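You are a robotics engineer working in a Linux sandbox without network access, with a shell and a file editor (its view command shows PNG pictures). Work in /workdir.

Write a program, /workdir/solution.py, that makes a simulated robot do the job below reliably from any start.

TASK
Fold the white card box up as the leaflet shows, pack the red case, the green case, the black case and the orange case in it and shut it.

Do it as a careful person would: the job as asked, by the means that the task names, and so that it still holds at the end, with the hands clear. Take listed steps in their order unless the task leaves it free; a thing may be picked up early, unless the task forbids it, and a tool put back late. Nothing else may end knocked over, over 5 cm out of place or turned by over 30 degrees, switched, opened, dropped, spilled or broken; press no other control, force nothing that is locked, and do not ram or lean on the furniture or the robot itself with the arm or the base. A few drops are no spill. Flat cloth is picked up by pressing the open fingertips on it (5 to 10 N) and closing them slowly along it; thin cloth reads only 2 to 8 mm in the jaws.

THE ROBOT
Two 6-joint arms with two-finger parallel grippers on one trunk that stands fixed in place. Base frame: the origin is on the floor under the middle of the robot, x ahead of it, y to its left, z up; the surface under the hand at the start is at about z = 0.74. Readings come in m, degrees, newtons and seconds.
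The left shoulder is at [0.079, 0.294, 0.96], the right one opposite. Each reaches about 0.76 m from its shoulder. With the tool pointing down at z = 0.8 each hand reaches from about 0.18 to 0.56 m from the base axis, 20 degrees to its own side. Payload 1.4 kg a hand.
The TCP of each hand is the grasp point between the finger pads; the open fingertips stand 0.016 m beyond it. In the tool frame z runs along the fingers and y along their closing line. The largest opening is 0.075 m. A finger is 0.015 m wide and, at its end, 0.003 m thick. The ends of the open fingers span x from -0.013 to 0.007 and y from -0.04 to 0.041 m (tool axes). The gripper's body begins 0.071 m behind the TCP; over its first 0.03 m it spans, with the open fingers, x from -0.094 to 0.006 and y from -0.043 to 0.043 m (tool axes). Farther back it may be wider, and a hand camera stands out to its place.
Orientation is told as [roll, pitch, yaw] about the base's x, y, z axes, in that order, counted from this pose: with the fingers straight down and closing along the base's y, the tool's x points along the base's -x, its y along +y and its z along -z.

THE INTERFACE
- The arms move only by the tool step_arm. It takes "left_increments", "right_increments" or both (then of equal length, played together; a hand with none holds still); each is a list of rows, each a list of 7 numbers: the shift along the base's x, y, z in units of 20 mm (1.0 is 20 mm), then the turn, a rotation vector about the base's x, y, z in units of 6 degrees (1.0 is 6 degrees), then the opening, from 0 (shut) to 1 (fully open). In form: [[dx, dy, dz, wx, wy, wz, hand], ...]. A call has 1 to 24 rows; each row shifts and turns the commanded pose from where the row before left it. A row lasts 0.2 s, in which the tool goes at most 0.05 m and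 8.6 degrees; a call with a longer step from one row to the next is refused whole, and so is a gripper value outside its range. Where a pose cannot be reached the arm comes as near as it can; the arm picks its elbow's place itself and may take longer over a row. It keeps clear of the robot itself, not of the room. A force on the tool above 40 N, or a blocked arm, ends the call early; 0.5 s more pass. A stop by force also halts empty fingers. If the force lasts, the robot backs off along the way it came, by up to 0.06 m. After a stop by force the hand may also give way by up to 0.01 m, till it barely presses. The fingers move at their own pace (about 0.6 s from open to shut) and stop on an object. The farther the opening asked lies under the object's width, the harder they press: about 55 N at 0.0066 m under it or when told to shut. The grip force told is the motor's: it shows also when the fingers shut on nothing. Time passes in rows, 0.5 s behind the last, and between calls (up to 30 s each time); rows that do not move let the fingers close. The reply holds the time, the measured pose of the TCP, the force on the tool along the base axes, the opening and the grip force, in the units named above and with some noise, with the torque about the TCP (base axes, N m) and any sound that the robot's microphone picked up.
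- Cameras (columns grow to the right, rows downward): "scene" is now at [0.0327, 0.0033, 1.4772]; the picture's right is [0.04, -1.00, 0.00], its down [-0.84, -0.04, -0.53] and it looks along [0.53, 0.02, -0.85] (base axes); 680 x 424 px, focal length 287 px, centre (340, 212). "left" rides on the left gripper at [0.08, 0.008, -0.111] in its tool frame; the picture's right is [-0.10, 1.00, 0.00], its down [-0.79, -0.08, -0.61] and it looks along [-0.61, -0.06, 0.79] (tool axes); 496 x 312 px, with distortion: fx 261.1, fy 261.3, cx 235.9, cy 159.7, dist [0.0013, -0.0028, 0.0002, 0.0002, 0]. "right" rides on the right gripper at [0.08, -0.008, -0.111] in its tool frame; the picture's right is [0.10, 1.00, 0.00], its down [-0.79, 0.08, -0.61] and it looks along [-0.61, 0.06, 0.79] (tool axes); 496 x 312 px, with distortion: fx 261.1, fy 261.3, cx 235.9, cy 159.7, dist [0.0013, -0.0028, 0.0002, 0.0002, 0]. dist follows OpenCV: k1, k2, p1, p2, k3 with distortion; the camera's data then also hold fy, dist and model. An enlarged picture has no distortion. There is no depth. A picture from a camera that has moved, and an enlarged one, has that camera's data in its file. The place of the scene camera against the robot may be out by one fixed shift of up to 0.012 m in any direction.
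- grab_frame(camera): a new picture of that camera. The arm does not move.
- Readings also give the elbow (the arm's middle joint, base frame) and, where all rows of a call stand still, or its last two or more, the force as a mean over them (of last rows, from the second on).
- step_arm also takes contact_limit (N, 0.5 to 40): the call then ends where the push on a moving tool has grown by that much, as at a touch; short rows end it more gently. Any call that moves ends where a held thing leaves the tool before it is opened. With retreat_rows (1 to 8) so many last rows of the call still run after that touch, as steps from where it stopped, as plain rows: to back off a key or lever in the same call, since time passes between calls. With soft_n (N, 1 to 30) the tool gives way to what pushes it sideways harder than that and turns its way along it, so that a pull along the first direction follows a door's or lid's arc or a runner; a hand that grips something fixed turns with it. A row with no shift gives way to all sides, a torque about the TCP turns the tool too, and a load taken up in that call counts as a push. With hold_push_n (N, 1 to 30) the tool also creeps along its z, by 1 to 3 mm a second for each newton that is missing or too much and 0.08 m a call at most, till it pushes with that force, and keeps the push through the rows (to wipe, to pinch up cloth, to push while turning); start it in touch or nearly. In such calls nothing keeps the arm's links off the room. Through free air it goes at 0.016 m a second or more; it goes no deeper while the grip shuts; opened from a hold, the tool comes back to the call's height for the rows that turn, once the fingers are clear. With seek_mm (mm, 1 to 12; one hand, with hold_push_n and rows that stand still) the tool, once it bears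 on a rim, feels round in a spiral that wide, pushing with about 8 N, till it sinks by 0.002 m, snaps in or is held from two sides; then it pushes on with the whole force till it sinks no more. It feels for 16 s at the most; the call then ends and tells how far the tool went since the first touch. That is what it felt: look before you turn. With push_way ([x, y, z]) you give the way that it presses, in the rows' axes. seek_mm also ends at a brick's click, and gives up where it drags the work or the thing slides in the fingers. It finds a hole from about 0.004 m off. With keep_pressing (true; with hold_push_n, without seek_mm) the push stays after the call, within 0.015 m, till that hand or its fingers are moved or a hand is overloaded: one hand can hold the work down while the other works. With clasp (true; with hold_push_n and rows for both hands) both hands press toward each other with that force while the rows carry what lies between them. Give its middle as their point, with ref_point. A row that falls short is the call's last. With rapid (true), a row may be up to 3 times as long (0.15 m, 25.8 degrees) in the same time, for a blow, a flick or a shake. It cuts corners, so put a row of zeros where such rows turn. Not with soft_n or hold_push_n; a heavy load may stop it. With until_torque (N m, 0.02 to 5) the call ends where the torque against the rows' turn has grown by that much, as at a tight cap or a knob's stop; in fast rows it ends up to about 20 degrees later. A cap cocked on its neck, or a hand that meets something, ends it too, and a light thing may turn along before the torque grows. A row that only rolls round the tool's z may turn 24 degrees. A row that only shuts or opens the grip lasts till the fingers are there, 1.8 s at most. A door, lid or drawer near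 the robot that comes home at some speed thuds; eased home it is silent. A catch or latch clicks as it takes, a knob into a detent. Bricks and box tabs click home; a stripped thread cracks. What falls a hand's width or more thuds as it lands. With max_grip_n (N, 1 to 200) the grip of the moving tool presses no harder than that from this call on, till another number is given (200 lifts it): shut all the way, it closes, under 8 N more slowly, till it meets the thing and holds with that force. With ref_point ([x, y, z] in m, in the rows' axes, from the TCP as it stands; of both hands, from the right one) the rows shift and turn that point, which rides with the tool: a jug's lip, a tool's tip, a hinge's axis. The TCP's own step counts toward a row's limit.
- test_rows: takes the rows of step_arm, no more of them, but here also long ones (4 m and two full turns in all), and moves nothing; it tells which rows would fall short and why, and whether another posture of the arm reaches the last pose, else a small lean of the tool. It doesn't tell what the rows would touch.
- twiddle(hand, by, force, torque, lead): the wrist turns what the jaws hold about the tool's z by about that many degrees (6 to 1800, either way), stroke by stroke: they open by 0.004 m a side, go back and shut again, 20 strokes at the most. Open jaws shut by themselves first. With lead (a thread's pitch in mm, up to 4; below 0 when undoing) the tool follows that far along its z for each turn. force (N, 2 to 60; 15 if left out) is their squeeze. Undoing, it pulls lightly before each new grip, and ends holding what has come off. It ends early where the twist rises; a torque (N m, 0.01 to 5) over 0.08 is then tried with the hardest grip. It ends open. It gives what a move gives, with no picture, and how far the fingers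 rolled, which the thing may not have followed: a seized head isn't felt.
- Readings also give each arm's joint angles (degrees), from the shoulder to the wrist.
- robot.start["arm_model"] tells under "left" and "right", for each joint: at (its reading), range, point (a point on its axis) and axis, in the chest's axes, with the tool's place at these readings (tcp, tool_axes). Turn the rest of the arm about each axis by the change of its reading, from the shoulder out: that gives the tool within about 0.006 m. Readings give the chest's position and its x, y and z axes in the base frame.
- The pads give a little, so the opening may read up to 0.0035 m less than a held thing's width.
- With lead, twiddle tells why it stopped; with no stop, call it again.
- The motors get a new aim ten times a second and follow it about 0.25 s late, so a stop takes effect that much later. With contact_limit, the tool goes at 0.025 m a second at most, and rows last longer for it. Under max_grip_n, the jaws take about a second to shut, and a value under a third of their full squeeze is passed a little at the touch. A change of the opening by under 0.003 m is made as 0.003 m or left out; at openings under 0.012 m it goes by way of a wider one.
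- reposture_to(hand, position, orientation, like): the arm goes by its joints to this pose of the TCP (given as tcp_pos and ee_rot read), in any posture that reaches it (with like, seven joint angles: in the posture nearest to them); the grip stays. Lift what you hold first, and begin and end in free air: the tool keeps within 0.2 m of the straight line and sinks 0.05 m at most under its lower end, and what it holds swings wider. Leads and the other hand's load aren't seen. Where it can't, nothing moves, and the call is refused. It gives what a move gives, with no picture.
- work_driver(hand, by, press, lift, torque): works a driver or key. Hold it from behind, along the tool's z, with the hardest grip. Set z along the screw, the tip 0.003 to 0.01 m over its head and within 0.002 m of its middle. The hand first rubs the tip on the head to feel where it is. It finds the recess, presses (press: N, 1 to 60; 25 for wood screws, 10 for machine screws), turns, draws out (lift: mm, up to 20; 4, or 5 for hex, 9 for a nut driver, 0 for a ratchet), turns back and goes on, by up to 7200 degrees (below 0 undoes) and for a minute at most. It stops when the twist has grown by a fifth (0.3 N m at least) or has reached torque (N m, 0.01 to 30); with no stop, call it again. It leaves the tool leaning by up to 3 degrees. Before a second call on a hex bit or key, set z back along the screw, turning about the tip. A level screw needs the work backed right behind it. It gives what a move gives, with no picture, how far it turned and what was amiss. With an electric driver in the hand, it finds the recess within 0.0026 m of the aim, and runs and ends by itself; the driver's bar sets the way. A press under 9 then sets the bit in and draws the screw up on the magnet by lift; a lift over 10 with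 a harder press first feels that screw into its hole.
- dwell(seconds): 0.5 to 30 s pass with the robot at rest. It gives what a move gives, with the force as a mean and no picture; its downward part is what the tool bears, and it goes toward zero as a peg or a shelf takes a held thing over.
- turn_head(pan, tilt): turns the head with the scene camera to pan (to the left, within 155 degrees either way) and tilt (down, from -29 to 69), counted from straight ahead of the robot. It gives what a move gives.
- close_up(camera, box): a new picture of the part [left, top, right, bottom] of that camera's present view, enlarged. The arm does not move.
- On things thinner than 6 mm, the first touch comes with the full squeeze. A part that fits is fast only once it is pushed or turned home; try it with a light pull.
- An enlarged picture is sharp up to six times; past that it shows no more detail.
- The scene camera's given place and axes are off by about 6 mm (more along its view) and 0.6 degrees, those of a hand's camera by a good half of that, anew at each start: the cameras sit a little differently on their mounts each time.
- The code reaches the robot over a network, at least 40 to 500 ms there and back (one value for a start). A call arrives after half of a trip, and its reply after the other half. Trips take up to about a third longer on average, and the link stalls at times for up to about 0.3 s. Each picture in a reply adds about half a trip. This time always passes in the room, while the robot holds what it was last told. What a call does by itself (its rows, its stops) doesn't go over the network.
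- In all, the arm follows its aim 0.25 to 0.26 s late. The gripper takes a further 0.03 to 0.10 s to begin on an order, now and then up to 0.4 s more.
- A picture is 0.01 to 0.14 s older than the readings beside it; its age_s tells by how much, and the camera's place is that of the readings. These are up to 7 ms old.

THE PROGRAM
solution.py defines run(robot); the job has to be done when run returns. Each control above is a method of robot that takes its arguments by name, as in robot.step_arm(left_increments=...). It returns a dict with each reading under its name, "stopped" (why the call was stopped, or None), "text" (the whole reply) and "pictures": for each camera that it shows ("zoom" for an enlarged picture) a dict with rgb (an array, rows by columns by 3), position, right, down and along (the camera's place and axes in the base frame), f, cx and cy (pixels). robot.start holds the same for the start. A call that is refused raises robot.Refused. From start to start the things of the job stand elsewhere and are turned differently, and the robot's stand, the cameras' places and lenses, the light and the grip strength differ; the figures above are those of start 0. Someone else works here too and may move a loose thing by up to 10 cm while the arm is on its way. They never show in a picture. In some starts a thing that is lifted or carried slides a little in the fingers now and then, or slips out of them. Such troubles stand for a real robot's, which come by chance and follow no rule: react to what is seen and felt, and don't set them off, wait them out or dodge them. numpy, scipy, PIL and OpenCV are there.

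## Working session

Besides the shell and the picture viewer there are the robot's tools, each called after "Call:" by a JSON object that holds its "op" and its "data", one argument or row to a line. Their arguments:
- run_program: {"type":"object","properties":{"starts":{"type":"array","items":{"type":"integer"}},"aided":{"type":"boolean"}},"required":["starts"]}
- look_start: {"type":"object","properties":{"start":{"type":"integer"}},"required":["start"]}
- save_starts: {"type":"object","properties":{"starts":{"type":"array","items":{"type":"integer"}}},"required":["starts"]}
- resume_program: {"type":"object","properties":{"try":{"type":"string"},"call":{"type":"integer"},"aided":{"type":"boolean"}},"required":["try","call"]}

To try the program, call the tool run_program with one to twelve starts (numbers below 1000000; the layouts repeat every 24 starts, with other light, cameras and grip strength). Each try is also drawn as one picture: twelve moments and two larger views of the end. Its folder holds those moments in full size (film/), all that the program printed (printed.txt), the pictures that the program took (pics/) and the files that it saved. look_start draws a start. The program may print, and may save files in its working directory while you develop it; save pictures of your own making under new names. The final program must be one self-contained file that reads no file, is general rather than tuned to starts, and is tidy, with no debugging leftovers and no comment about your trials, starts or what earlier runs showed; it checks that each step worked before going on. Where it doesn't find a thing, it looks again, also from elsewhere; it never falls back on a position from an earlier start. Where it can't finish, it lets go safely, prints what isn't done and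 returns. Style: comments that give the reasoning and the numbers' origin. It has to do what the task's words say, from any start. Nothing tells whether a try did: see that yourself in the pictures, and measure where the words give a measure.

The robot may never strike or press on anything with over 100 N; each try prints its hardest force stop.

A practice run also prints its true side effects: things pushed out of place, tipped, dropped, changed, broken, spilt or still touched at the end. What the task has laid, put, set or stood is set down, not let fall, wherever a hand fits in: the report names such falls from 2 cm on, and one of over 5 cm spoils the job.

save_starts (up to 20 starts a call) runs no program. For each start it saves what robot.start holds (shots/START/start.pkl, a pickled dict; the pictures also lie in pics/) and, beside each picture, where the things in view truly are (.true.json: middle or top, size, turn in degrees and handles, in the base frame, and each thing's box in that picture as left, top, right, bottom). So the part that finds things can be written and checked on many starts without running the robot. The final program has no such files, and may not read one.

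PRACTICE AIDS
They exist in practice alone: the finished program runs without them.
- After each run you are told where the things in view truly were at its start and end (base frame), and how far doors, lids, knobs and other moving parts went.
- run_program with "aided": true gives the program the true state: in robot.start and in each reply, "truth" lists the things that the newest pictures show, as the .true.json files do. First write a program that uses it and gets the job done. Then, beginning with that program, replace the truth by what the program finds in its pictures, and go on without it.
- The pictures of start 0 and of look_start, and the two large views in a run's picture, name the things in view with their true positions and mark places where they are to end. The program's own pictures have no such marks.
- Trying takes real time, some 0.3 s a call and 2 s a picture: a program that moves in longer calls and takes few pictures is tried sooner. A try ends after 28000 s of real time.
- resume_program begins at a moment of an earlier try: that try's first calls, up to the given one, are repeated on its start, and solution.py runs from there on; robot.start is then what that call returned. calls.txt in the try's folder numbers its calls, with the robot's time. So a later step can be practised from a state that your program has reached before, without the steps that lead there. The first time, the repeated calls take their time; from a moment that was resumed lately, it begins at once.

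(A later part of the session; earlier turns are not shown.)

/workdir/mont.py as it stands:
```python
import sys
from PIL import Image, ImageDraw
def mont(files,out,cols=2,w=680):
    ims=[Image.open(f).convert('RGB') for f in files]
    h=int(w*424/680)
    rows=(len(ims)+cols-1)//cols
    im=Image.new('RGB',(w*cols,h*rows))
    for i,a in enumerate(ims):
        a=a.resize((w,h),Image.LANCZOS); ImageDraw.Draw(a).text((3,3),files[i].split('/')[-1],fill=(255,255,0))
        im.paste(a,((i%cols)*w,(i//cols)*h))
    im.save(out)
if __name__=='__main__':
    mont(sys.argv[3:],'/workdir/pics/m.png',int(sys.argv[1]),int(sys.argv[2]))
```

```bash
cd /workdir && cp solution.py final_135.py && ls runs/135_start1007 && ls runs/135_start1007/pics | wc -l && cat src/k_wall.py
```

```text
calls.txt
film
film.png
pics
printed.txt
solution.py
222


# ---------------------------------------------------------------- the front wall

class Roller(Ears):
    """The front wall is kinked at its top, rolled over the ears, and pressed till its tabs click."""

    def kink(self, plan):
        """Stand the wall up, pinch it just above its top crease, and lay it back with that part kept upright."""
        crease, hand = plan.tool, plan.tool.hand

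        def held(wall, tilt, gap=0.0, push=(0, 0)):     # the wall's top crease is 46 mm from its foot
            return crease.at(0.046 * np.cos(rad(wall)) + gap / 2, 0.046 * np.sin(rad(wall)) + CARD / 2, push, tilt, gap)

        self.take_hold(plan)
        start = self.loosen(crease)
        depth = min(crease.length * np.sin(rad(start)), 0.016)
        self.reach_edge(crease, start, depth)
        self.move({hand: [crease.edge(angle, max(depth, deeper), crease.lift * np.interp(angle, [10, 60], [1.8, 0.3]))
                          for angle, deeper in zip(np.linspace(start, 78, 6), np.linspace(depth, 0.012, 6))]}, step=0.004)
        self.trace(crease); self.peek('front wall')  #dev
        self.move({hand: 2 * [held(78, 9, 0.02, (-1, 0))] + [held(78, 9)]}, step=0.006, max_grip_n=30, rest=3)
        self.trace(crease); self.peek('front wall')  #dev
        if self.arm[hand].gap < CARD / 3:
            raise Trouble("the fingers missed the front wall")
        self.move({hand: [held(55, -5), held(30, -12), held(8, -17, 0, (0, -2))]}, step=0.004, spin=3.0, rest=1)
        self.trace(crease); self.peek('front wall')  #dev
        self.move({hand: [held(20, -10), held(33, 0)]}, step=0.004, spin=3.0)
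        self.move({hand: held(33, 0, 0.03)}, rest=2)
        self.move({hand: self.arm[hand].goal.moved(0, 0, 0.06)})
        self.let_go(other(hand))

    def plan_roll(self, name):
        """The rolling hand must also leave room for all that the other one does meanwhile."""
        spots, force, _ = fold_recipe(name)
        points, tools = self.obstacles(family(name) + family("left side") + family("right side")), []
        for hand, flip, (lean, along) in product(HANDS, (1, -1), ((0, 0), (0, 0.02), (0, -0.02), (12, 0), (-12, 0))):
            roll = Roll(self.box, name, hand, flip, lean, along)
            work = roll.ways(Roll.OVER)[::2]
            margin = min(self.room(hand, work + roll.ways(Roll.HOME)[-1:], points), 0.012)
            for options in self.helps(roll) if margin > 0 else ():
                margin = min(margin, max((option[0] for option in options), default=0))
            if margin > 0:
                tools.append((margin * (1 - abs(lean) / 60 - 2 * abs(along)), roll, work))
        return self.team_up(tools, lambda hand: self.holds(hand, spots, force))

    def roll(self, plan):
        """The outer finger stands the wall up, then the inner one rolls its upper part down over the ears."""
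        roll, hand, helper = plan.tool, plan.tool.hand, other(plan.tool.hand)
        *sides, top = self.helps(roll)
        self.take_hold(plan)
        self.move({hand: roll.ways(Roll.OVER)}, step=0.005)
        self.trace(roll); self.peek('front wall')  #dev
        self.angles.update(Roll.HALF_WAY)
        self.let_go(helper)
        for _ in range(3):
            for options in sides:
                away, pressing = self.reach(options)[1]
                self.move({helper: pressing}, step=0.005, rest=1)
                self.move({helper: away}, step=0.006)
            self.trace(roll); self.peek('front wall')  #dev
            self.park([helper])
            self.move({hand: roll.ways(Roll.UPRIGHT)}, step=0.003, max_grip_n=200)
            self.trace(roll); self.peek('front wall')  #dev
            self.move({hand: roll.ways(Roll.HOME)}, step=0.004)
            self.trace(roll); self.peek('front wall')  #dev
            if roll.finger(self.arm[hand])[1] < 0.015:
                break
            # An ear has been dragged under the inner wall; easing off lets the next presses free it.
            self.move({hand: roll.ways(Roll.EASED)}, step=0.005)
        else:
            raise Trouble("the inner wall doesn't go down")
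        self.lock(roll, top)

    def seat_tabs(self, plan):
        """A wall that stays up but hasn't clicked is taken between the fingers and pressed once more."""
        roll, hand = plan.tool, plan.tool.hand
        ways = roll.ways(Roll.ASTRIDE + Roll.HOME[-1:])
        self.fly({hand: ways[0]})
        self.settle([hand])
        self.check_box()
        self.move({hand: ways[1:]}, step=0.006, max_grip_n=200)
        self.lock(roll, list(self.helps(roll))[-1])

    def lock(self, roll, presses):
        """One hand pinches the doubled wall; the other presses on its top, harder and harder, till the tabs click."""
        hand = roll.hand
        self.clicked = False
        self.move({hand: roll.ways(Roll.PINCH)}, rest=4, step=0.005)
        self.trace(roll); self.peek('front wall')  #dev
        self.angles.update(LOCKED)
        # The wall is 9 mm thick: the grip eases to about 10 N so that the inner wall can sink.
        self.move({hand: Way(gap=0.0075, push=(0, 0, -2))}, rest=2)
        helper, (_, way) = self.reach(presses)
        self.settle([helper])
        self.move({helper: way.moved(0, 0, 0)}, step=0.005)
        # A push fit takes up to about 25 N, and near 30 N the lagging arm may count as blocked.
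        # Either can be why a press fails, so the next ones end lower, then higher.
        for force in np.linspace(10, (28, 24, 31)[self.tries["tabs"] % 3], 5):
            self.move({helper: Way(push=(0, 0, -force))}, rest=2)
            log('   press', force, (self.box.local(self.arm[helper].pose()[0]) * 1000).round(), self.clicked); self.peek('front wall')  #dev
            if self.clicked:
                break
        # The pinch opens while the press lasts: tabs that it has drawn past their slots then spring back into them.
        self.move({hand: Way(gap=0.03)}, rest=3)
        self.let_go(helper)
        self.move({hand: Way(gap=GAP)}, rest=1)

    def helps(self, roll):
        """Options (score, hand, waypoints) for the other hand's three presses: on each side, then on the wall's top."""
        waiting = self.balls(roll.hand, *roll.ways(Roll.OVER[-1:] + Roll.EASED))
        for name in SIDES:
            yield list(self.side_presses(other(roll.hand), name, waiting))
        yield list(self.top_presses(other(roll.hand), self.balls(roll.hand, *roll.ways(Roll.PINCH))))

    def side_presses(self, hand, name, there):
        """A side wall is pushed upright for a moment, so that its ear slips under the wall's top."""
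        points = self.obstacles([name], Roll.HALF_WAY)
        for flip, lean, along in product((1, -1), range(-30, 31, 10), (0, 0.015, 0.03)):
            crease = Crease(self.box, name, hand, flip, lean, -side_of(name) * along)
            ways = [crease.at(0.026, 0.028, (0, 0), 5, 0.04), crease.at(0.001, 0.028, (-2.2, 0), 0, 0.03)]
            margin = min(self.room(hand, ways, points), 0.008)
            if margin > 0:
                margin = min(margin, apart(self.balls(hand, *ways), there)) + 0.012     # the balls are that much too big
                yield margin - 0.05 * along - 2e-5 * abs(lean), hand, ways

    def top_presses(self, hand, there):
        """Shut fingers lean over the floor, with their sloping edge across the wall's top, as level as it may be."""
        spots = (-0.07, -0.055, -0.04, 0.04, 0.055, 0.07)
        for v, yaw, pitch, roll in product(spots, range(-30, 31, 15), (20, 28, 36), range(-20, 21, 10)):
            R = self.box.R @ from_angles(roll, pitch, yaw)
            way = Way(self.box(-0.055, v, 0.048) - R @ [-0.014, 0, -0.008], R, 0.0, (0, 0, -20))
            margin = min(self.room(hand, [way.moved(0, 0, 0)]), 0.01)
            if margin > 0:
                margin += min(apart(self.balls(hand, way.moved(0, 0, 0)), there), 0.015)
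                yield margin - 1e-4 * abs(roll) - 3e-4 * (36 - pitch) - 0.05 * abs(v), hand, [way.moved(0, 0, 0.012), way]

    def paddles(self, hand):
        """Holds with the end of the shut fingers' sloping edge on the top of the front wall."""
        for v, yaw, pitch, roll in product((-0.05, -0.025, 0, 0.025, 0.05), range(150, 211, 15), (28, 36), (-15, 0, 15)):
            R = self.box.R @ from_angles(roll, pitch, yaw)
            way = Way(self.box(-0.051, v, 0.046) - R @ [-0.006, 0, 0], R, 0.0, self.box.R @ [3.5, 0, -24])
            margin = min(self.room(hand, [way]) - 0.002, self.on_table(way.p))
            yield margin, 1e-4 * (abs(roll) + 0.3 * abs(yaw - 180)) + 0.2 * abs(v), way


class Roll(Crease):
    """The fingers astride the front wall."""

    # r and z (mm) of the inner fingertip, the hand's tilt, opening (mm), push outward and upward.
    # The path is that of the inner wall as its creases turn; the pushes are what they resist with.
    OVER = [(72, 50, 20, 44, 0, 0), (53, 53, 20, 44, -0.5, 0), (33, 61, 20, 44, -1.4, 0), (12, 65, 20, 44, -2, -1.2),
            (-9, 61, 20, 44, -2, -3), (-24, 54, 20, 43, -1.5, -6)]
    UPRIGHT = [(-31, 51, 15, 33, -2, -6)]
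    EASED = [(-27, 55, 20, 42, -2, -5)]
    HOME = [(-30, 36, 8, 31, -0.5, -7.5), (-27, 25, 0, 30, 1, -6.5), (-31, 13, 0, 33, 0.5, -6), (-31, 3, 0, 33, 0, -4)]
    ASTRIDE = [(-31, 56, 0, 46, 0, 0), (-31, 20, 0, 44, 0, 0)]
    PINCH = [(-4, 3, 0, 0, 0, -2)]
    HALF_WAY = {"front wall": 78, "wall top": 66, "inner wall": 19}   # the wall's angles at the end of OVER

    def ways(self, table):
        return [self.at((r + gap * np.cos(rad(tilt))) / 1000, (z - gap * np.sin(rad(tilt))) / 1000, push, tilt, gap / 1000)
                for r, z, tilt, gap, *push in table]
```

View /workdir/runs/135_start1007/film.png

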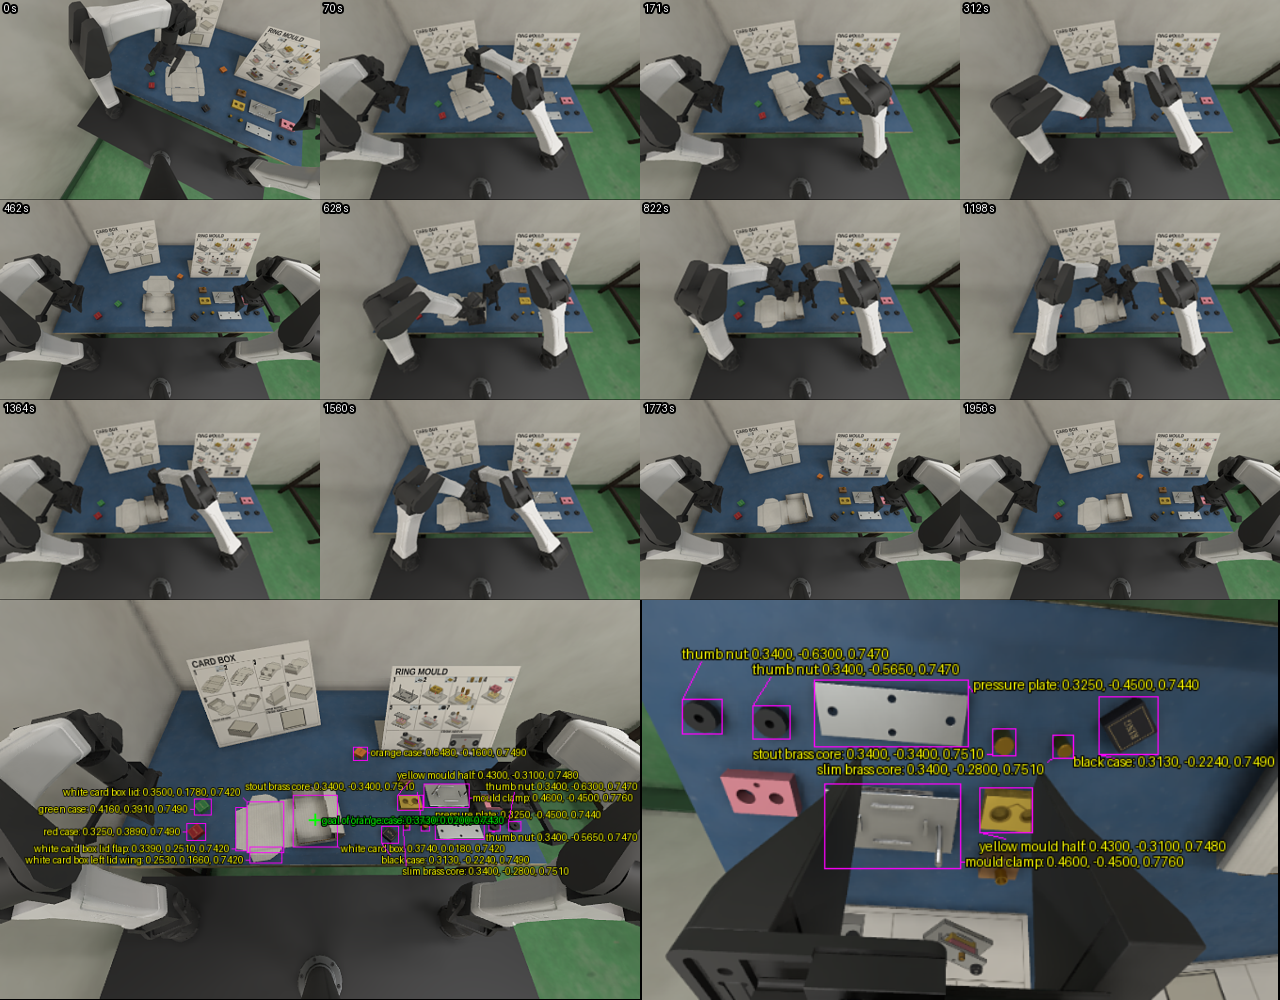

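```bash
cd /workdir && cat src/x2.py src/x3.py; cat src/n_job.py; ./mk.sh x2
```

```text
PEEK = ('front wall', 'back wall')
_report = report
def report(j, steps):
    j.look('scene'); log('  kit', [(o['name'][:9], o['centre'][:2], o['yaw']) for o in j.robot.truth if 'clamp' in o['name']])
    _report(j, steps)
def run(robot):
    global STOP
    STOP = lambda j, steps: steps == ['lid'] or j.tries[steps[0]] > 3
    try: _run(Tap(robot))
    except Stop: pass
def run(robot):
    r = Tap(robot); j = Job(r); L, Rt = j.arm['left'], j.arm['right']
    def st(tag):
        d = r.dwell(seconds=0.6)
        for a in j.arm.values(): a.read(d)
        log(tag, 'R force', Rt.force, Rt.told[0].round(4).tolist(), 'L', L.force, L.told[0].round(4).tolist())
    j.travel({'right': Way((0.27, -0.16, 0.80), DOWN, 0), 'left': Way((0.33, 0.42, 0.78), DOWN, 0)})
    j.move({'right': [Way((0.27, -0.16, 0.742)), Way((0.27, -0.16, 0.74), push=(0, 0, -22))]}, step=0.005); st('pressed')
    j.adrift.add('left'); j.realign(); st('left repostured')
    d = r.step_arm(left_increments=[[0, 0, 2, 0, 0, 0, 0]] * 12); log(d['stopped'], d['text'][:300]); st('left out of reach')
    j.adrift.add('left'); j.realign(); st('left repostured')
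    d = r.step_arm(left_increments=[[0, 0, -.4, 0, 0, 0, 0]] * 14, contact_limit=6); log(d['stopped'], d['text'][:300]); st('left contact')
    r.step_arm(right_increments=[[0, 0, 1, 0, 0, 0, 0]] * 5); st('right up 100')


# ---------------------------------------------------------------- the job

# The leaflet's steps, each with the angle at which its panel must rest before the next one works.
FOLDS = {"left side": 62, "right side": 62,
         "left front ear": 66, "right front ear": 66, "left back ear": 85, "right back ear": 85,
         "wall top": 25, "front wall": 80, "right wing": 87, "left wing": 87, "flap": 33}
WALL = ("front wall", "wall top", "inner wall")
# Yaw, pitch, roll and height of the left hand for views of the blank: every wrist joint gets turned.
LOOKS = [(-30, -10, 0, .10), (0, -5, 22, .12), (20, -22, -10, .11), (-45, -25, -15, .13),
         (-85, -10, 0, .11), (-70, -5, 25, .13), (-40, 12, 0, .12)]


class Job(Carrier):
    """Look, do the first step that is still undone, and look again."""

    def __init__(self, robot):
        super().__init__(robot)
        self.calibrated = False
        self.loose = set()      # panels that have been worked on and may stand at any angle
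        self.last = None        # the step whose outcome has yet to be seen

    def views(self):
        """The head's view of the table; then, while something is missing, the hands' views from above it."""
        yield self.overview
        yield self.look("scene")
        for hand in HANDS:
            self.fly({hand: Way((0.33, 0.2 * SIDE[hand], 0.95), from_angles(0, 10, 0), GAP)})
            view = self.look(hand)
            self.park()
            yield view

    def look_at_blank(self, hand):
        """Views of the flat blank from several poses of a hand, and of its fingertips."""
        s, middle, shots, tips = SIDE[hand], self.box(0.03, 0, 0), [], []
        for yaw, pitch, roll, height in LOOKS:
            R = from_angles(s * roll, pitch, s * yaw)
            sight = R @ self.mount[hand][1] @ unit([0, -0.2, 1])
            way = Way(middle + sight * (height + 0.12) / sight[2] - R @ self.mount[hand][0], R, GAP)
            # A pose out of reach is drawn toward the shoulder, and one too near the trunk is moved ahead.
            directions = unit([0.06 - way.p[0], 0.3 * s - way.p[1], 0]), unit([1, 0, 0])
            shifts = [k * 0.02 * direction for k in range(7) for direction in directions]
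            way = next((w for w in map(way.moved, shifts) if self.room(hand, [w], self.obstacles()) > 0.012), None)
            paths = way and self.flight({hand: way}, tries=2)
            if paths:
                self.travel(paths)
                view = fit_camera(self.look(hand), self.box)
                if view:
                    shots.append((hand, self.arm[hand].q, view))
                    found = self.see_fingertips(hand, view, self.box) if len(tips) < 3 else None
                    tips += [] if found is None else [found]
        self.park()
        return shots, tips

    def level_head(self):
        """The blank's size and shape in the picture tell the head camera's true height and tilt."""
        self.scene_error = np.zeros(6)
        box = search_box(self.look("scene"), self.angles)
        view = self.look_at(box(extent(self.angles)), 12)
        fitted = fit_camera(view, Sight(view).fit(box, [self.angles], [])[0])
        if fitted:
            self.scene_error = np.r_[0, 0, fitted.place[2] - view.place[2], turn_vector(fitted.axes @ view.axes.T)]

    def calibrate(self):
        """The blank's known outline serves as a target for all three cameras, and so for both arms."""
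        self.robot.turn_head(pan=0, tilt=60)
        self.walls = table_ends(self.look("scene"))
        self.park()
        self.level_head()
        self.look("scene")
        self.see_box()
        self.around = Surroundings(self.overview, self.box, self.angles, [])
        outline = self.box(extent(self.angles))
        scene = self.look_at(outline, 10)
        (left, left_tips), (right, right_tips) = map(self.look_at_blank, HANDS)
        before, after = fit_camera(scene, self.box), fit_camera(self.look_at(outline, 10), self.box)
        if not (before and after) or abs(after.pixel(outline) - before.pixel(outline)).max() > 2:
            raise Trouble("the blank has been moved")
        if min(len(left), len(right)) < 3:
            raise Trouble("the hands get too few views of the blank")
        self.box = self.solve_calibration(left + right, {"left": left_tips, "right": right_tips}, scene, before, self.box)
        self.walls, self.calibrated = table_ends(self.look("scene")), True

    def guesses(self):
        """The angles as they were, and what the last step may have made of them."""
        changes = []
        if self.last in ("wall top", "front wall", "tabs"):
            stages = (6, 0, 0), (25, 10, 3), (45, 5, 0), (25, 45, 5), (40, 55, 25), (54, 75, 45), (62, 55, 38), (75, 70, 25)
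            sides = dict.fromkeys(SIDES, min(76, *(self.angles[name] for name in SIDES)))   # unlocked, they lean out
            changes = [dict(zip(WALL, stage), **sides) for stage in stages] + [LOCKED]
        elif self.last == "lid":
            stages = (0, 0), (25, 0), (46, 0), (46, 30), (50, 45), (70, 55), (85, 70), (88, 82), (88, 93)
            changes = [{"back wall": wall, "lid": lid, "flap": 85 if wall + lid > 150 else min(self.angles["flap"], 60)}
                       for wall, lid in stages]
        elif self.last in PANELS:
            changes = [{self.last: angle} for angle in range(0, 111, 12)]
        return [self.angles] + [{**self.angles, **change} for change in changes]

    def see_box(self):
        """Fit the box's place and angles to a close view; if it isn't there, search one view after another."""
        guesses, box, views = self.guesses(), self.box, self.views()
        for _ in range(5):
            if box is not None:
                sight = Sight(self.look_at(box(np.vstack([extent(guess) for guess in guesses])), 12))
                box, angles = sight.fit(box, guesses, sorted(self.loose))
                showing, beyond = sight.misfit(box, angles)
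                keep(self, sight.view, box, angles, showing, beyond)  #dev
                if showing < 1.0 and beyond < 4 and sight.view.inside(sight.view.pixel(box(extent(angles))), 0).all():
                    self.note_box(box)
                    self.angles, self.last = angles, None
                    return
            view = next(views, None)
            if view is None:
                break
            box = search_box(view, self.angles if box is None else angles)
        raise Trouble("the box is not to be seen")

    def case_at(self, name, point):
        """A close look at a patch of the case's colour."""
        on_card = distances(point, self.box(footprint(self.angles)))[0] < 0.02 and abs(self.box.local(point)[1]) < 0.08
        flat, standing = (Case(*point[:2], 0, CARD * on_card, way) for way in (False, True))
        view = self.look_at(flat.corners, 12)
        return fit_case(view, name, flat) or fit_case(view, name, standing)

    def see_case(self, name):
        """Confirm a case at its last place, or else search one view after another for its colour."""
        known = self.cases.pop(name, None)
        for view in self.views():
            seen, points = known, search_case(view, name, self.around.front)
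            if known and distances(known.origin, points)[0] > 0.005:
                seen = see_again(self.look_at(known.corners, 12), name, known, 0.65)
            for point in points:
                seen = seen or self.case_at(name, point)
            if seen:
                self.cases[name] = seen
                return
        raise Trouble(f"the {name} case is not to be seen")

    def survey(self):
        """With the hands out of the way, see the box, the cases and all else on the table anew."""
        self.park()
        self.look("scene")
        self.see_box()
        if self.angles["front wall"] > FOLDS["front wall"]:
            self.angles.update(LOCKED)
            self.loose -= LOCKED.keys()
        if self.tries["lid"] == 0:
            for name in SHARES:
                self.see_case(name)
        self.around = Surroundings(self.overview, self.box, self.angles, self.cases.values())

    def undone(self):
        """The steps that are left, in order. After two tries a panel may rest 8 degrees short."""
        if self.angles["back wall"] + self.angles["lid"] >= 175:    # only a lid whose flap is tucked in stays level
            return []
        folds = [name for name, angle in FOLDS.items()
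                 if self.angles[name] < angle - 8 * (self.tries[name] >= 2 and name not in WALL)]
        if "front wall" not in folds and not self.clicked and self.tries["tabs"] < 3:
            folds.insert(0, "tabs")
        return folds * (self.tries["lid"] == 0) + self.unpacked() + ["lid"]

    def methods(self, step):
        """How a step is planned, and how it is done."""
        if step == "wall top":
            return lambda _: self.plan_fold("front wall"), self.kink
        if step in ("front wall", "tabs"):
            return lambda _: self.plan_roll("front wall"), self.seat_tabs if step == "tabs" else self.roll
        if step == "lid":
            return lambda _: self.plan_lid(), self.close_lid
        return (self.plan_ear, self.fold_ear) if "ear" in step else (self.plan_fold, self.fold)

    def stations(self):
        """Where the box is best worked on: lengthwise for sides and ears, then crosswise with its lid to the left."""
        lengthwise = Frame(0.41, 0, 0) if abs(self.box.yaw) < np.pi / 2 else Frame(0.43, 0, np.pi)
        return lengthwise, Frame(np.clip(self.around.front + 0.15, 0.36, 0.42), 0.02, np.pi / 2)

    def places(self, step):
        """Places for the box, the best first. Its present one wins if it is nearly as good."""
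        lengthwise, crosswise = self.stations()
        if step in ("wall top", "front wall", "tabs", "lid"):
            best = crosswise
        elif self.tries["wall top"] == 0 and max(self.angles[name] for name in SIDES) > 55:
            best = lengthwise
        else:
            best = self.box
        shifts = list(product(np.arange(-0.06, 0.13, 0.02), np.arange(-0.09, 0.1, 0.03), rad([0, 12, -12, 25, -25])))
        grid = [Frame(f.x + dx, f.y + dy, f.yaw + spin) for f in (lengthwise, crosswise) for dx, dy, spin in shifts]
        places = [(best.distance(place), place) for place in grid if place.distance(self.box) > 0.015]
        for _, place in sorted(places + [(best.distance(self.box) - 0.035, self.box)], key=lambda option: option[0]):
            if place is self.box or self.clearance(place) > 0.02:
                yield place

    def plan_step(self, step):
        """The step, its plan, and how to bring the box to the place for it (None if it is there)."""
        here = self.box
        steps = [name for name in self.undone() if name in SIDES] if step in SIDES else [step]
        for place in list(self.places(step)):
            for step in steps:
                self.box, self.wary = place, 0.003 * (place is not here)
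                try:
                    plan = self.methods(step)[0](step)
                    self.box, self.wary = here, 0.0
                    return step, plan, None if place is here else self.plan_carry(place)
                except Trouble:
                    continue
                finally:
                    self.box, self.wary = here, 0.0
        raise Trouble(f"there is no place where the hands get at the {step}")

    def advance(self, step):
        """One action toward a step: clear a case away, slide the box, or do the step itself."""
        if step in SHARES:
            return self.pack(step)
        if step == "lid" and self.angles["back wall"] + self.angles["lid"] > 158:     # the flap is in, but not home
            self.tries[step] += 1
            self.last = step
            return self.press_lid()
        if self.tries[step] == 0:
            self.used.clear()
        step, plan, carry = self.plan_step(step)
        low = [w.p + s * w.R[:, 1] * w.gap / 2 for w in plan.work for s in (-1, 0, 1)]
        low = np.array([p for p in low if p[2] < TABLE + 0.022]).reshape(-1, 3)
        swept = np.vstack([place(footprint(self.angles)) for place in (carry[2] if carry else [self.box])])
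        for name, case in self.cases.items():
            # A case's corners lie 27 mm from its middle.
            to_fingers, to_box = distances(case.origin, low)[0], distances(case.origin, swept)[0]
            in_the_way = to_fingers < 0.048 or to_box < (0.04 if carry else 0.018)
            if in_the_way and not (self.packed(name) and self.angles["front wall"] == 90):
                later = np.vstack([place(footprint({}) * 1.2) for place in self.stations()[bool(self.tries["wall top"]):]])
                return self.set_aside(name, np.vstack([low, swept]), later)
        if carry:
            log('  carry', carry[0], carry[2][-1], len(carry[2]))  #dev
            return self.carry(*carry)
        self.tries[step] += 1
        self.used[plan.tool.key] += 1
        self.last = step
        self.loose |= set(WALL if step in WALL + ("tabs",) else ("back wall", "lid") if step == "lid" else [step])
        self.methods(step)[1](plan)

    def recover(self):
        """Stop pushing, set down what is held, open the fingers unless they are empty, and draw back."""
        for hand, arm in self.arm.items():
            if arm.goal.p[2] > TABLE + 0.17:
                continue
            moves = [(Way(*arm.pose(), 0 if arm.laden else arm.goal.gap), {})]
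            if arm.laden:
                moves.append((Way([*arm.pose()[0][:2], TABLE + 0.008]), {"contact_limit": 6}))
            for way, options in moves + [(Way(gap=GAP * (arm.gap > CARD / 3)), {"rest": 2})]:
                with suppress(Trouble):
                    self.move({hand: way}, step=0.006, **options)
            with suppress(Trouble):
                self.move({hand: arm.goal.moved(-0.02 * arm.goal.R[:, 2] + [0, 0, 0.01])}, step=0.006)

    def work(self):
        """Step by step, till all is done. The 16 steps and the moves between them come to about 25 actions."""
        troubles = 0
        for _ in range(90):
            try:
                if not self.calibrated:
                    self.calibrate()
                self.survey()
                steps = self.undone()
                report(self, steps)  #dev
                if not steps:
                    return
                if self.tries[steps[0]] >= 8:
                    break
                self.advance(steps[0])
            except Trouble as trouble:
                troubles += 1
                if troubles > 15:
                    raise
                print("Trying again:", trouble)
                self.recover()
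        raise Trouble("more tries bring no progress")


def run(robot):
    job = Job(robot)
    try:
        job.work()
        print("The box is folded, packed and shut.")
    except (Trouble, robot.Refused) as trouble:
        print(f"Giving up: {trouble}. Not done: {', '.join(job.undone())}.")
        job.recover()
        with suppress(Trouble):
            job.park()
```

Call:
{"op": "run_program", "data": {
  "starts": [1007],
  "aided": true
}}

```text
start 1007: the program ran to its end; ended at 1226 s after 794 calls; force stops 0; side effects: none; picture: runs/136_start1007/film.png
truly, at the start (base frame, m): white card box middle [0.459, 0.054, 0.741], turned -66.0 degrees; red case middle [0.325, 0.235, 0.749], turned 25.0 degrees; white card box inside top [0.461, 0.055, 0.743], turned -66.0 degrees; green case middle [0.41, 0.276, 0.749], turned 50.0 degrees; black case middle [0.325, -0.134, 0.749], turned -124.0 degrees; orange case middle [0.648, -0.16, 0.749], turned -38.0 degrees; white card box left front ear middle [0.337, 0.118, 0.741], turned to -0.0 degrees (shut 90.0, open 0.0); pressure plate middle [0.325, -0.45, 0.744], turned -90.0 degrees; stout brass core middle [0.34, -0.34, 0.751], turned -90.0 degrees; white card box left side middle [0.415, 0.153, 0.741], turned to 0.0 degrees (shut 90.0, open 0.0); thumb nut middle [0.34, -0.565, 0.747], turned -90.0 degrees; white card box wall top middle [0.36, 0.01, 0.741], turned to -0.0 degrees (shut 90.0, open 0.0); white card box front wall middle [0.383, 0.02, 0.741], turned to -0.0 degrees (shut 90.0, open 0.0); white card box inner wall middle [0.338, 0.0, 0.741], turned to 0.0 degrees (shut 90.0, open 0.0); slim brass core middle [0.34, -0.28, 0.751], turned -90.0 degrees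; mould clamp middle [0.46, -0.45, 0.776], turned -90.0 degrees
truly, at the end (base frame, m): white card box middle [0.388, 0.028, 0.741], turned -3.0 degrees; red case middle [0.361, 0.06, 0.752], turned -3.0 degrees; white card box inside top [0.388, 0.029, 0.743], turned -3.0 degrees; green case middle [0.42, 0.058, 0.752], turned -3.0 degrees; black case middle [0.359, 0.007, 0.752], turned -93.0 degrees; orange case middle [0.418, 0.0, 0.752], turned 87.0 degrees; pressure plate middle [0.325, -0.45, 0.744], turned -90.0 degrees; stout brass core middle [0.34, -0.34, 0.751], turned -90.0 degrees; slim brass core middle [0.34, -0.28, 0.751], turned -90.0 degrees; thumb nut middle [0.34, -0.565, 0.747], turned -90.0 degrees; yellow mould half middle [0.43, -0.31, 0.748], turned -90.0 degrees; white card box lid flap middle [0.399, 0.256, 0.754], turned to 48.2 degrees (shut 90.0, open 0.0); mould clamp middle [0.46, -0.45, 0.776], turned -90.0 degrees; white card box left lid wing middle [0.314, 0.196, 0.757], turned to 91.7 degrees (shut 90.0, open 0.0); thumb nut middle [0.34, -0.63, 0.747], turned -90.0 degrees; pink mould half middle [0.43, -0.595, 0.748], turned -90.0 degrees
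truly, parts that move: white card box left front ear turns from 90 (shut) to 0 (open) degrees: -0 at the start, -0 to 146.8 on the way, 89.5 at the end; white card box left side turns from 90 (shut) to 0 (open) degrees: 0 at the start, 0 to 131.5 on the way, 88.5 at the end; white card box wall top turns from 90 (shut) to 0 (open) degrees: -0 at the start, -0 to 98 on the way, 80.6 at the end; white card box front wall turns from 90 (shut) to 0 (open) degrees: -0 at the start, -0.1 to 92.9 on the way, 89.4 at the end; white card box inner wall turns from 90 (shut) to 0 (open) degrees: 0 at the start, 0 to 109.1 on the way, 98.3 at the end; white card box back wall turns from 90 (shut) to 0 (open) degrees: -0 at the start, -1.3 to 0.2 on the way, -0 at the end; white card box left back ear turns from 90 (shut) to 0 (open) degrees: 0 at the start, 0 to 172 on the way, 89.4 at the end; white card box right side turns from 90 (shut) to 0 (open) degrees: 0 at the start, 0 to 133.2 on the way, 88.5 at the end
Trying again: the finger slipped off the left wing
```

```bash
cd /workdir && ls runs/135_start1007/pics | grep png | tr '\n' ' '; head -c 600 runs/135_start1007/calls.txt
```

```text
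000_left.png 000_right.png 000_scene.png 002_scene.png 005_scene.png 006_zoom.png 007_scene.png 008_zoom.png 009_zoom.png 013_left.png 014_zoom.png 017_left.png 021_left.png 026_left.png 029_left.png 030_zoom.png 034_left.png 035_zoom.png 038_left.png 046_right.png 049_right.png 051_zoom.png 056_right.png 059_right.png 060_zoom.png 064_right.png 065_zoom.png 070_zoom.png 071_scene.png 072_scene.png 073_zoom.png 074_zoom.png 075_zoom.png 076_zoom.png 077_zoom.png 086_zoom.png 1035_scene.png 1036_zoom.png 151_scene.png 152_zoom.png 158_right.png 160_right.png 163_right.png 167_right.png 174_scene.png 175_zoom.png 176_zoom.png 182_zoom.png 192_scene.png 193_zoom.png 200_zoom.png 257_scene.png 258_zoom.png 265_zoom.png 276_scene.png 277_zoom.png 284_zoom.png 294_scene.png 295_zoom.png 299_zoom.png 310_scene.png 311_zoom.png 315_zoom.png 326_scene.png 327_zoom.png 333_left.png 335_left.png 337_left.png 340_left.png 347_scene.png 348_zoom.png 354_left.png 357_left.png 359_left.png 362_left.png 369_scene.png 370_zoom.png 375_zoom.png 384_scene.png 385_zoom.png 390_zoom.png 425_scene.png 426_zoom.png 433_zoom.png 494_scene.png 495_zoom.png 502_zoom.png 562_scene.png 563_zoom.png 569_zoom.png 577_scene.png 578_zoom.png 585_zoom.png 644_scene.png 645_zoom.png 652_zoom.png 711_scene.png 712_zoom.png 718_zoom.png 792_scene.png 793_zoom.png 799_zoom.png 871_scene.png 872_zoom.png 877_zoom.png 886_scene.png 887_zoom.png 893_zoom.png 953_scene.png 954_zoom.png 961_zoom.png 1 1.4 s turn_head
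2 1.6 s grab_frame
3 1.9 s test_rows
4 5.7 s step_arm
5 5.9 s grab_frame
6 6.4 s close_up
7 6.9 s grab_frame
8 7.5 s close_up
9 8.0 s close_up
10 8.3 s test_rows
11 13.0 s step_arm
12 13.1 s grab_frame
13 13.4 s close_up
14 13.7 s test_rows
15 17.1 s step_arm
16 17.3 s grab_frame
17 17.6 s test_rows
18 20.7 s step_arm
19 20.9 s grab_frame
20 21.3 s test_rows
21 24.9 s step_arm
22 28.6 s step_arm
23 28.8 s grab_frame
24 29.1 s test_rows
25 32.1 s step_arm
26 32.3 s grab_frame
27 32.6 s close_up
28 32.9 s test_rows
29 36.0 s step_arm
30 36.1 s grab_frame
31 36.4 s close_up
32 3
```

```bash
cd /workdir && grep -n "^P" runs/136_start1007/log.txt | tr '\n' ';' ; echo; awk '/wall top.\] 0/,/right wing.\] 0/' runs/136_start1007/log.txt | grep -v kit | cut -c1-210 | head -150
```

```text
27:P1 call 67 t 78 cpu 7: ['left side'] 0;67:P2 call 129 t 160 cpu 9: ['right side'] 0;86:P3 call 157 t 193 cpu 11: ['right side'] 0;92:P4 call 172 t 219 cpu 13: ['right side'] 0;134:P5 call 233 t 301 cpu 15: ['left front ear'] 0;139:P6 call 250 t 335 cpu 16: ['right front ear'] 0;144:P7 call 267 t 369 cpu 18: ['left back ear'] 0;149:P8 call 285 t 407 cpu 20: ['right back ear'] 0;154:P9 call 304 t 446 cpu 22: ['wall top'] 0;171:P10 call 326 t 473 cpu 24: ['wall top'] 0;188:P11 call 348 t 501 cpu 27: ['wall top'] 0;194:P12 call 364 t 537 cpu 29: ['wall top'] 0;218:P13 call 412 t 611 cpu 32: ['front wall'] 0;250:P14 call 488 t 758 cpu 39: ['right wing'] 0;281:P15 call 539 t 834 cpu 41: ['left wing'] 0;292:P16 call 573 t 898 cpu 43: ['left wing'] 1;322:P17 call 626 t 982 cpu 45: ['flap'] 0;350:P18 call 676 t 1052 cpu 47: ['red'] 0;365:P19 call 698 t 1083 cpu 48: ['green'] 0;382:P20 call 724 t 1116 cpu 49: ['black'] 0;399:P21 call 750 t 1153 cpu 51: ['orange'] 0;405:P22 call 764 t 1180 cpu 53: ['orange']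 1;424:P23 call 794 t 1224 cpu 54: ['lid'] 0;
P9 call 304 t 446 cpu 22: ['wall top'] 0
  plan 0.0242 right {'flip': -1, 'lean': 0}
  aside red left [0.32 0.39 0.75]
    share 0.98
    fit red  (0.3254, 0.2340, 25.2) 0.1
   seen red [-0.2  0.3]
    share 0.98
    fit red  (0.3251, 0.2334, 24.6) 0.11
   seen red [-0.3 -0.6]
    share 0.97
    fit red  (0.3252, 0.2337, 25.0) 0.11
   seen red [0.1 0.3]
   came [-2. -0. -1.] [-0.03 -0.11  0.46 -0.27  0.04 -0.11] droop [ 0.26  0.01  0.28 -0.22  0.2   0.39]
   in hand 0.0 height 6.1 pitch 0 miss [0. 1. 0.]
   down miss [-3. -0.  0.] [-0.16 -0.36  0.6  -0.12  0.13 -0.23] [-1.   1.   1.  -1.   0.7 -1. ] [-1.1 -1.1  5.1]
 s11 (0.4090, 0.0047, 0.6) [-0.  -1.3  0.6] [0.01 0.  ] ls=69 lfe=78 lbe=90 rs=69 rfe=76 rbe=89
P10 call 326 t 473 cpu 24: ['wall top'] 0
  plan 0.0243 right {'flip': -1, 'lean': 0}
  aside green left [0.42 0.39 0.75]
    share 0.92
    fit green  (0.4110, 0.2751, 49.7) 0.07
   seen green [0.4 0.8]
    share 0.92
    fit green  (0.4111, 0.2758, 50.7) 0.08
   seen green [0.1 0.8]
    share 0.94
    fit green  (0.4111, 0.2769, 50.6) 0.08
   seen green [0. 1.]
   came [-0.  2.  0.] [-0.11 -0.08  0.06 -0.15  0.21 -0.38] droop [ 0.38 -0.17  0.38 -0.24  0.14  0.49]
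   in hand 1.0 height 5.2 pitch 0 miss [-0.  0.  1.]
   down miss [-0. -1.  0.] [-0.06 -0.01 -0.03  0.11 -0.15  0.17] [-0.58  1.    1.   -1.   -1.    1.  ] [-0.8  0.9  4.1]
 s12 (0.4091, 0.0046, 0.6) [ 0.1 -1.4  0.6] [0.01 0.  ] ls=69 lfe=78 lbe=90 rs=69 rfe=76 rbe=90
P11 call 348 t 501 cpu 27: ['wall top'] 0
  plan 0.0243 right {'flip': -1, 'lean': 0}
  carry right (0.3750, 0.0200, 90.0) 13
  check 0.04
 s13 (0.3820, 0.0195, 89.4) [ 1.  -1.5  0.4] [0.18 0.14] ls=71 lfe=78 lbe=90 rs=70 rfe=73 rbe=90
P12 call 364 t 537 cpu 29: ['wall top'] 0
  plan 0.0241 right {'flip': -1, 'lean': 0}
  check 0.2
     fw r [92.  6.] miss [-0.  2. -2.] sh 0.0 1.8 push [-8.9  0.9] gap 45.2
     fw r [91. 11.] miss [-1.  2. -2.] sh 0.0 1.8 push [-9.   1.2] gap 45.2
     fw r [90. 18.] miss [-1.  3. -1.] sh 0.0 1.8 push [-9.1  1.1] gap 45.2
     fw r [88. 22.] miss [-1.  3. -1.] sh 0.0 1.8 push [-9.1  0.9] gap 45.2
        peek 1 fw=1 wt=1 iw=1 ls=70 lfe=76 lbe=90 rs=68 rfe=73 rbe=90
     fw r [91.  6.] miss [-0.  2. -2.] sh 0.0 1.5 push [-8.9  0.9] gap 45.2
     fw r [89. 14.] miss [-1.  2.  0.] sh 0.0 1.5 push [-9.   1.1] gap 45.2
     fw r [88. 21.] miss [-1.  2. -1.] sh 0.0 1.5 push [-9.1  0.2] gap 45.2
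     fw r [85. 28.] miss [-2.  3. -0.] sh 0.0 1.5 push [-9.1 -0.2] gap 45.2
     fw r [81. 35.] miss [-4.  3.  0.] sh 0.0 1.5 push [-9.  -0.9] gap 45.2
     fw r [78. 38.] miss [-3.  3. -3.] sh 0.0 1.5 push [-8.8 -1.7] gap 45.2
     fw r [76. 42.] miss [-5.  3. -1.] sh 0.0 1.5 push [-8.8 -1.3] gap 45.2
        peek 2 fw=3 wt=4 iw=1 ls=70 lfe=76 lbe=90 rs=68 rfe=73 rbe=90
     fw r [19. 76.] miss [0. 5. 0.] sh 0.0 1.5 push [-2.1 -0.3] gap 44.6
        peek 3 fw=68 wt=12 iw=8 ls=68 lfe=80 lbe=90 rs=66 rfe=79 rbe=90
     fw r [18. 44.] miss [ 8.  1. -2.] sh 0.0 1.5 push [0. 0.] gap 2.3
        peek 4 fw=67 wt=10 iw=6 ls=67 lfe=79 lbe=90 rs=64 rfe=78 rbe=90
     fw r [42. 13.] miss [-3.  2.  5.] sh 0.0 1.5 push [ 0. -2.] gap 2.5
        peek 5 fw=10 wt=84 iw=11 ls=67 lfe=76 lbe=90 rs=64 rfe=73 rbe=90
 s14 (0.3820, 0.0206, 89.4) [ 1.  -0.4  0.4] [0.2 0. ] fw=30 wt=40 iw=1 ls=68 lfe=77 lbe=91 rs=66 rfe=73 rbe=91
P13 call 412 t 611 cpu 32: ['front wall'] 0
  plan 0.0291 right {'flip': -1, 'lean': 0}
  check 0.24
     fw r [13. 38.] miss [-3.  1. -1.] sh 0.0 0.0 push [-1.5 -6. ] gap 44.6
        peek 6 fw=93 wt=67 iw=5 ls=74 lfe=126 lbe=90 rs=72 rfe=128 rbe=90
     fw r [11. 37.] miss [-6.  5. -2.] sh 0.0 0.0 push [-1.5 -6. ] gap 44.6
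        peek 7 fw=90 wt=71 iw=6 ls=78 lfe=120 lbe=90 rs=88 rfe=90 rbe=90
     fw r [-0. 41.] miss [-1.  4. -1.] sh 0.0 0.0 push [-2. -6.] gap 32.8
        peek 8 fw=91 wt=74 iw=7 ls=81 lfe=124 lbe=90 rs=88 rfe=92 rbe=90
     fw r [ 2. 42.] miss [ 0.  3. 40.] sh 0.0 0.0 push [ 0. -4.] gap 33.5
        peek 9 fw=91 wt=86 iw=9 ls=92 lfe=128 lbe=90 rs=89 rfe=91 rbe=90
     fw r [ 7. 35.] miss [-5.  3. -5.] sh 0.0 0.0 push [-2. -5.] gap 42.7
        peek 10 fw=86 wt=82 iw=7 ls=88 lfe=89 lbe=90 rs=88 rfe=89 rbe=90
     fw r [-2. 38.] miss [-3.  2. -5.] sh 0.0 0.0 push [-2. -6.] gap 33.7
        peek 11 fw=89 wt=84 iw=8 ls=88 lfe=95 lbe=90 rs=88 rfe=95 rbe=90
     fw r [0. 4.] miss [-2.  6.  1.] sh 0.0 0.0 push [ 0. -4.] gap 31.7
        peek 12 fw=90 wt=98 iw=51 ls=90 lfe=91 lbe=90 rs=90 rfe=91 rbe=90
     fw r [-8.  4.] miss [-4.  6.  1.] sh 0.0 0.0 push [ 0. -2.] gap 8.5
        peek 13 fw=90 wt=71 iw=109 bw=-1 ls=88 lfe=90 lbe=90 rs=88 rfe=90 rbe=90
   press 10.0 [-70.  62.  50.] False
        peek 14 fw=90 wt=72 iw=108 bw=-1 ls=88 lfe=90 lbe=90 rs=88 rfe=90 rbe=90
   press 14.5 [-71.  63.  50.] False
        peek 15 fw=90 wt=73 iw=107 bw=-1 ls=88 lfe=90 lbe=90 rs=88 rfe=90 rbe=90
   press 19.0 [-69.  65.  49.] False
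        peek 16 fw=90 wt=74 iw=106 bw=-1 ls=88 lfe=90 lbe=90 rs=88 rfe=90 rbe=90
   press 23.5 [-69.  65.  48.] False
        peek 17 fw=90 wt=78 iw=102 ls=88 lfe=90 lbe=90 rs=88 rfe=90 rbe=90
   press 28.0 [-68.  66.  44.] False
        peek 18 fw=90 wt=78 iw=102 ls=88 lfe=90 lbe=90 rs=88 rfe=90 rbe=90
   << 479 step_arm heard: click, click
 s15 (0.3846, 0.0278, 89.7) [ 1.6 -1.2  0.7] [0. 0.] fw=89 wt=96 iw=97 ls=89 lfe=94 lbe=90 rs=90 rfe=93 rbe=91
P14 call 488 t 758 cpu 39: ['right wing'] 0
```

```bash
cd /workdir && P=runs/135_start1007/pics; python3 mont.py 4 400 $P/385_zoom.png $P/426_zoom.png $P/495_zoom.png $P/563_zoom.png $P/578_zoom.png $P/645_zoom.png $P/712_zoom.png $P/793_zoom.png $P/872_zoom.png $P/887_zoom.png $P/954_zoom.png $P/1036_zoom.png
```

```text
(no output)
```

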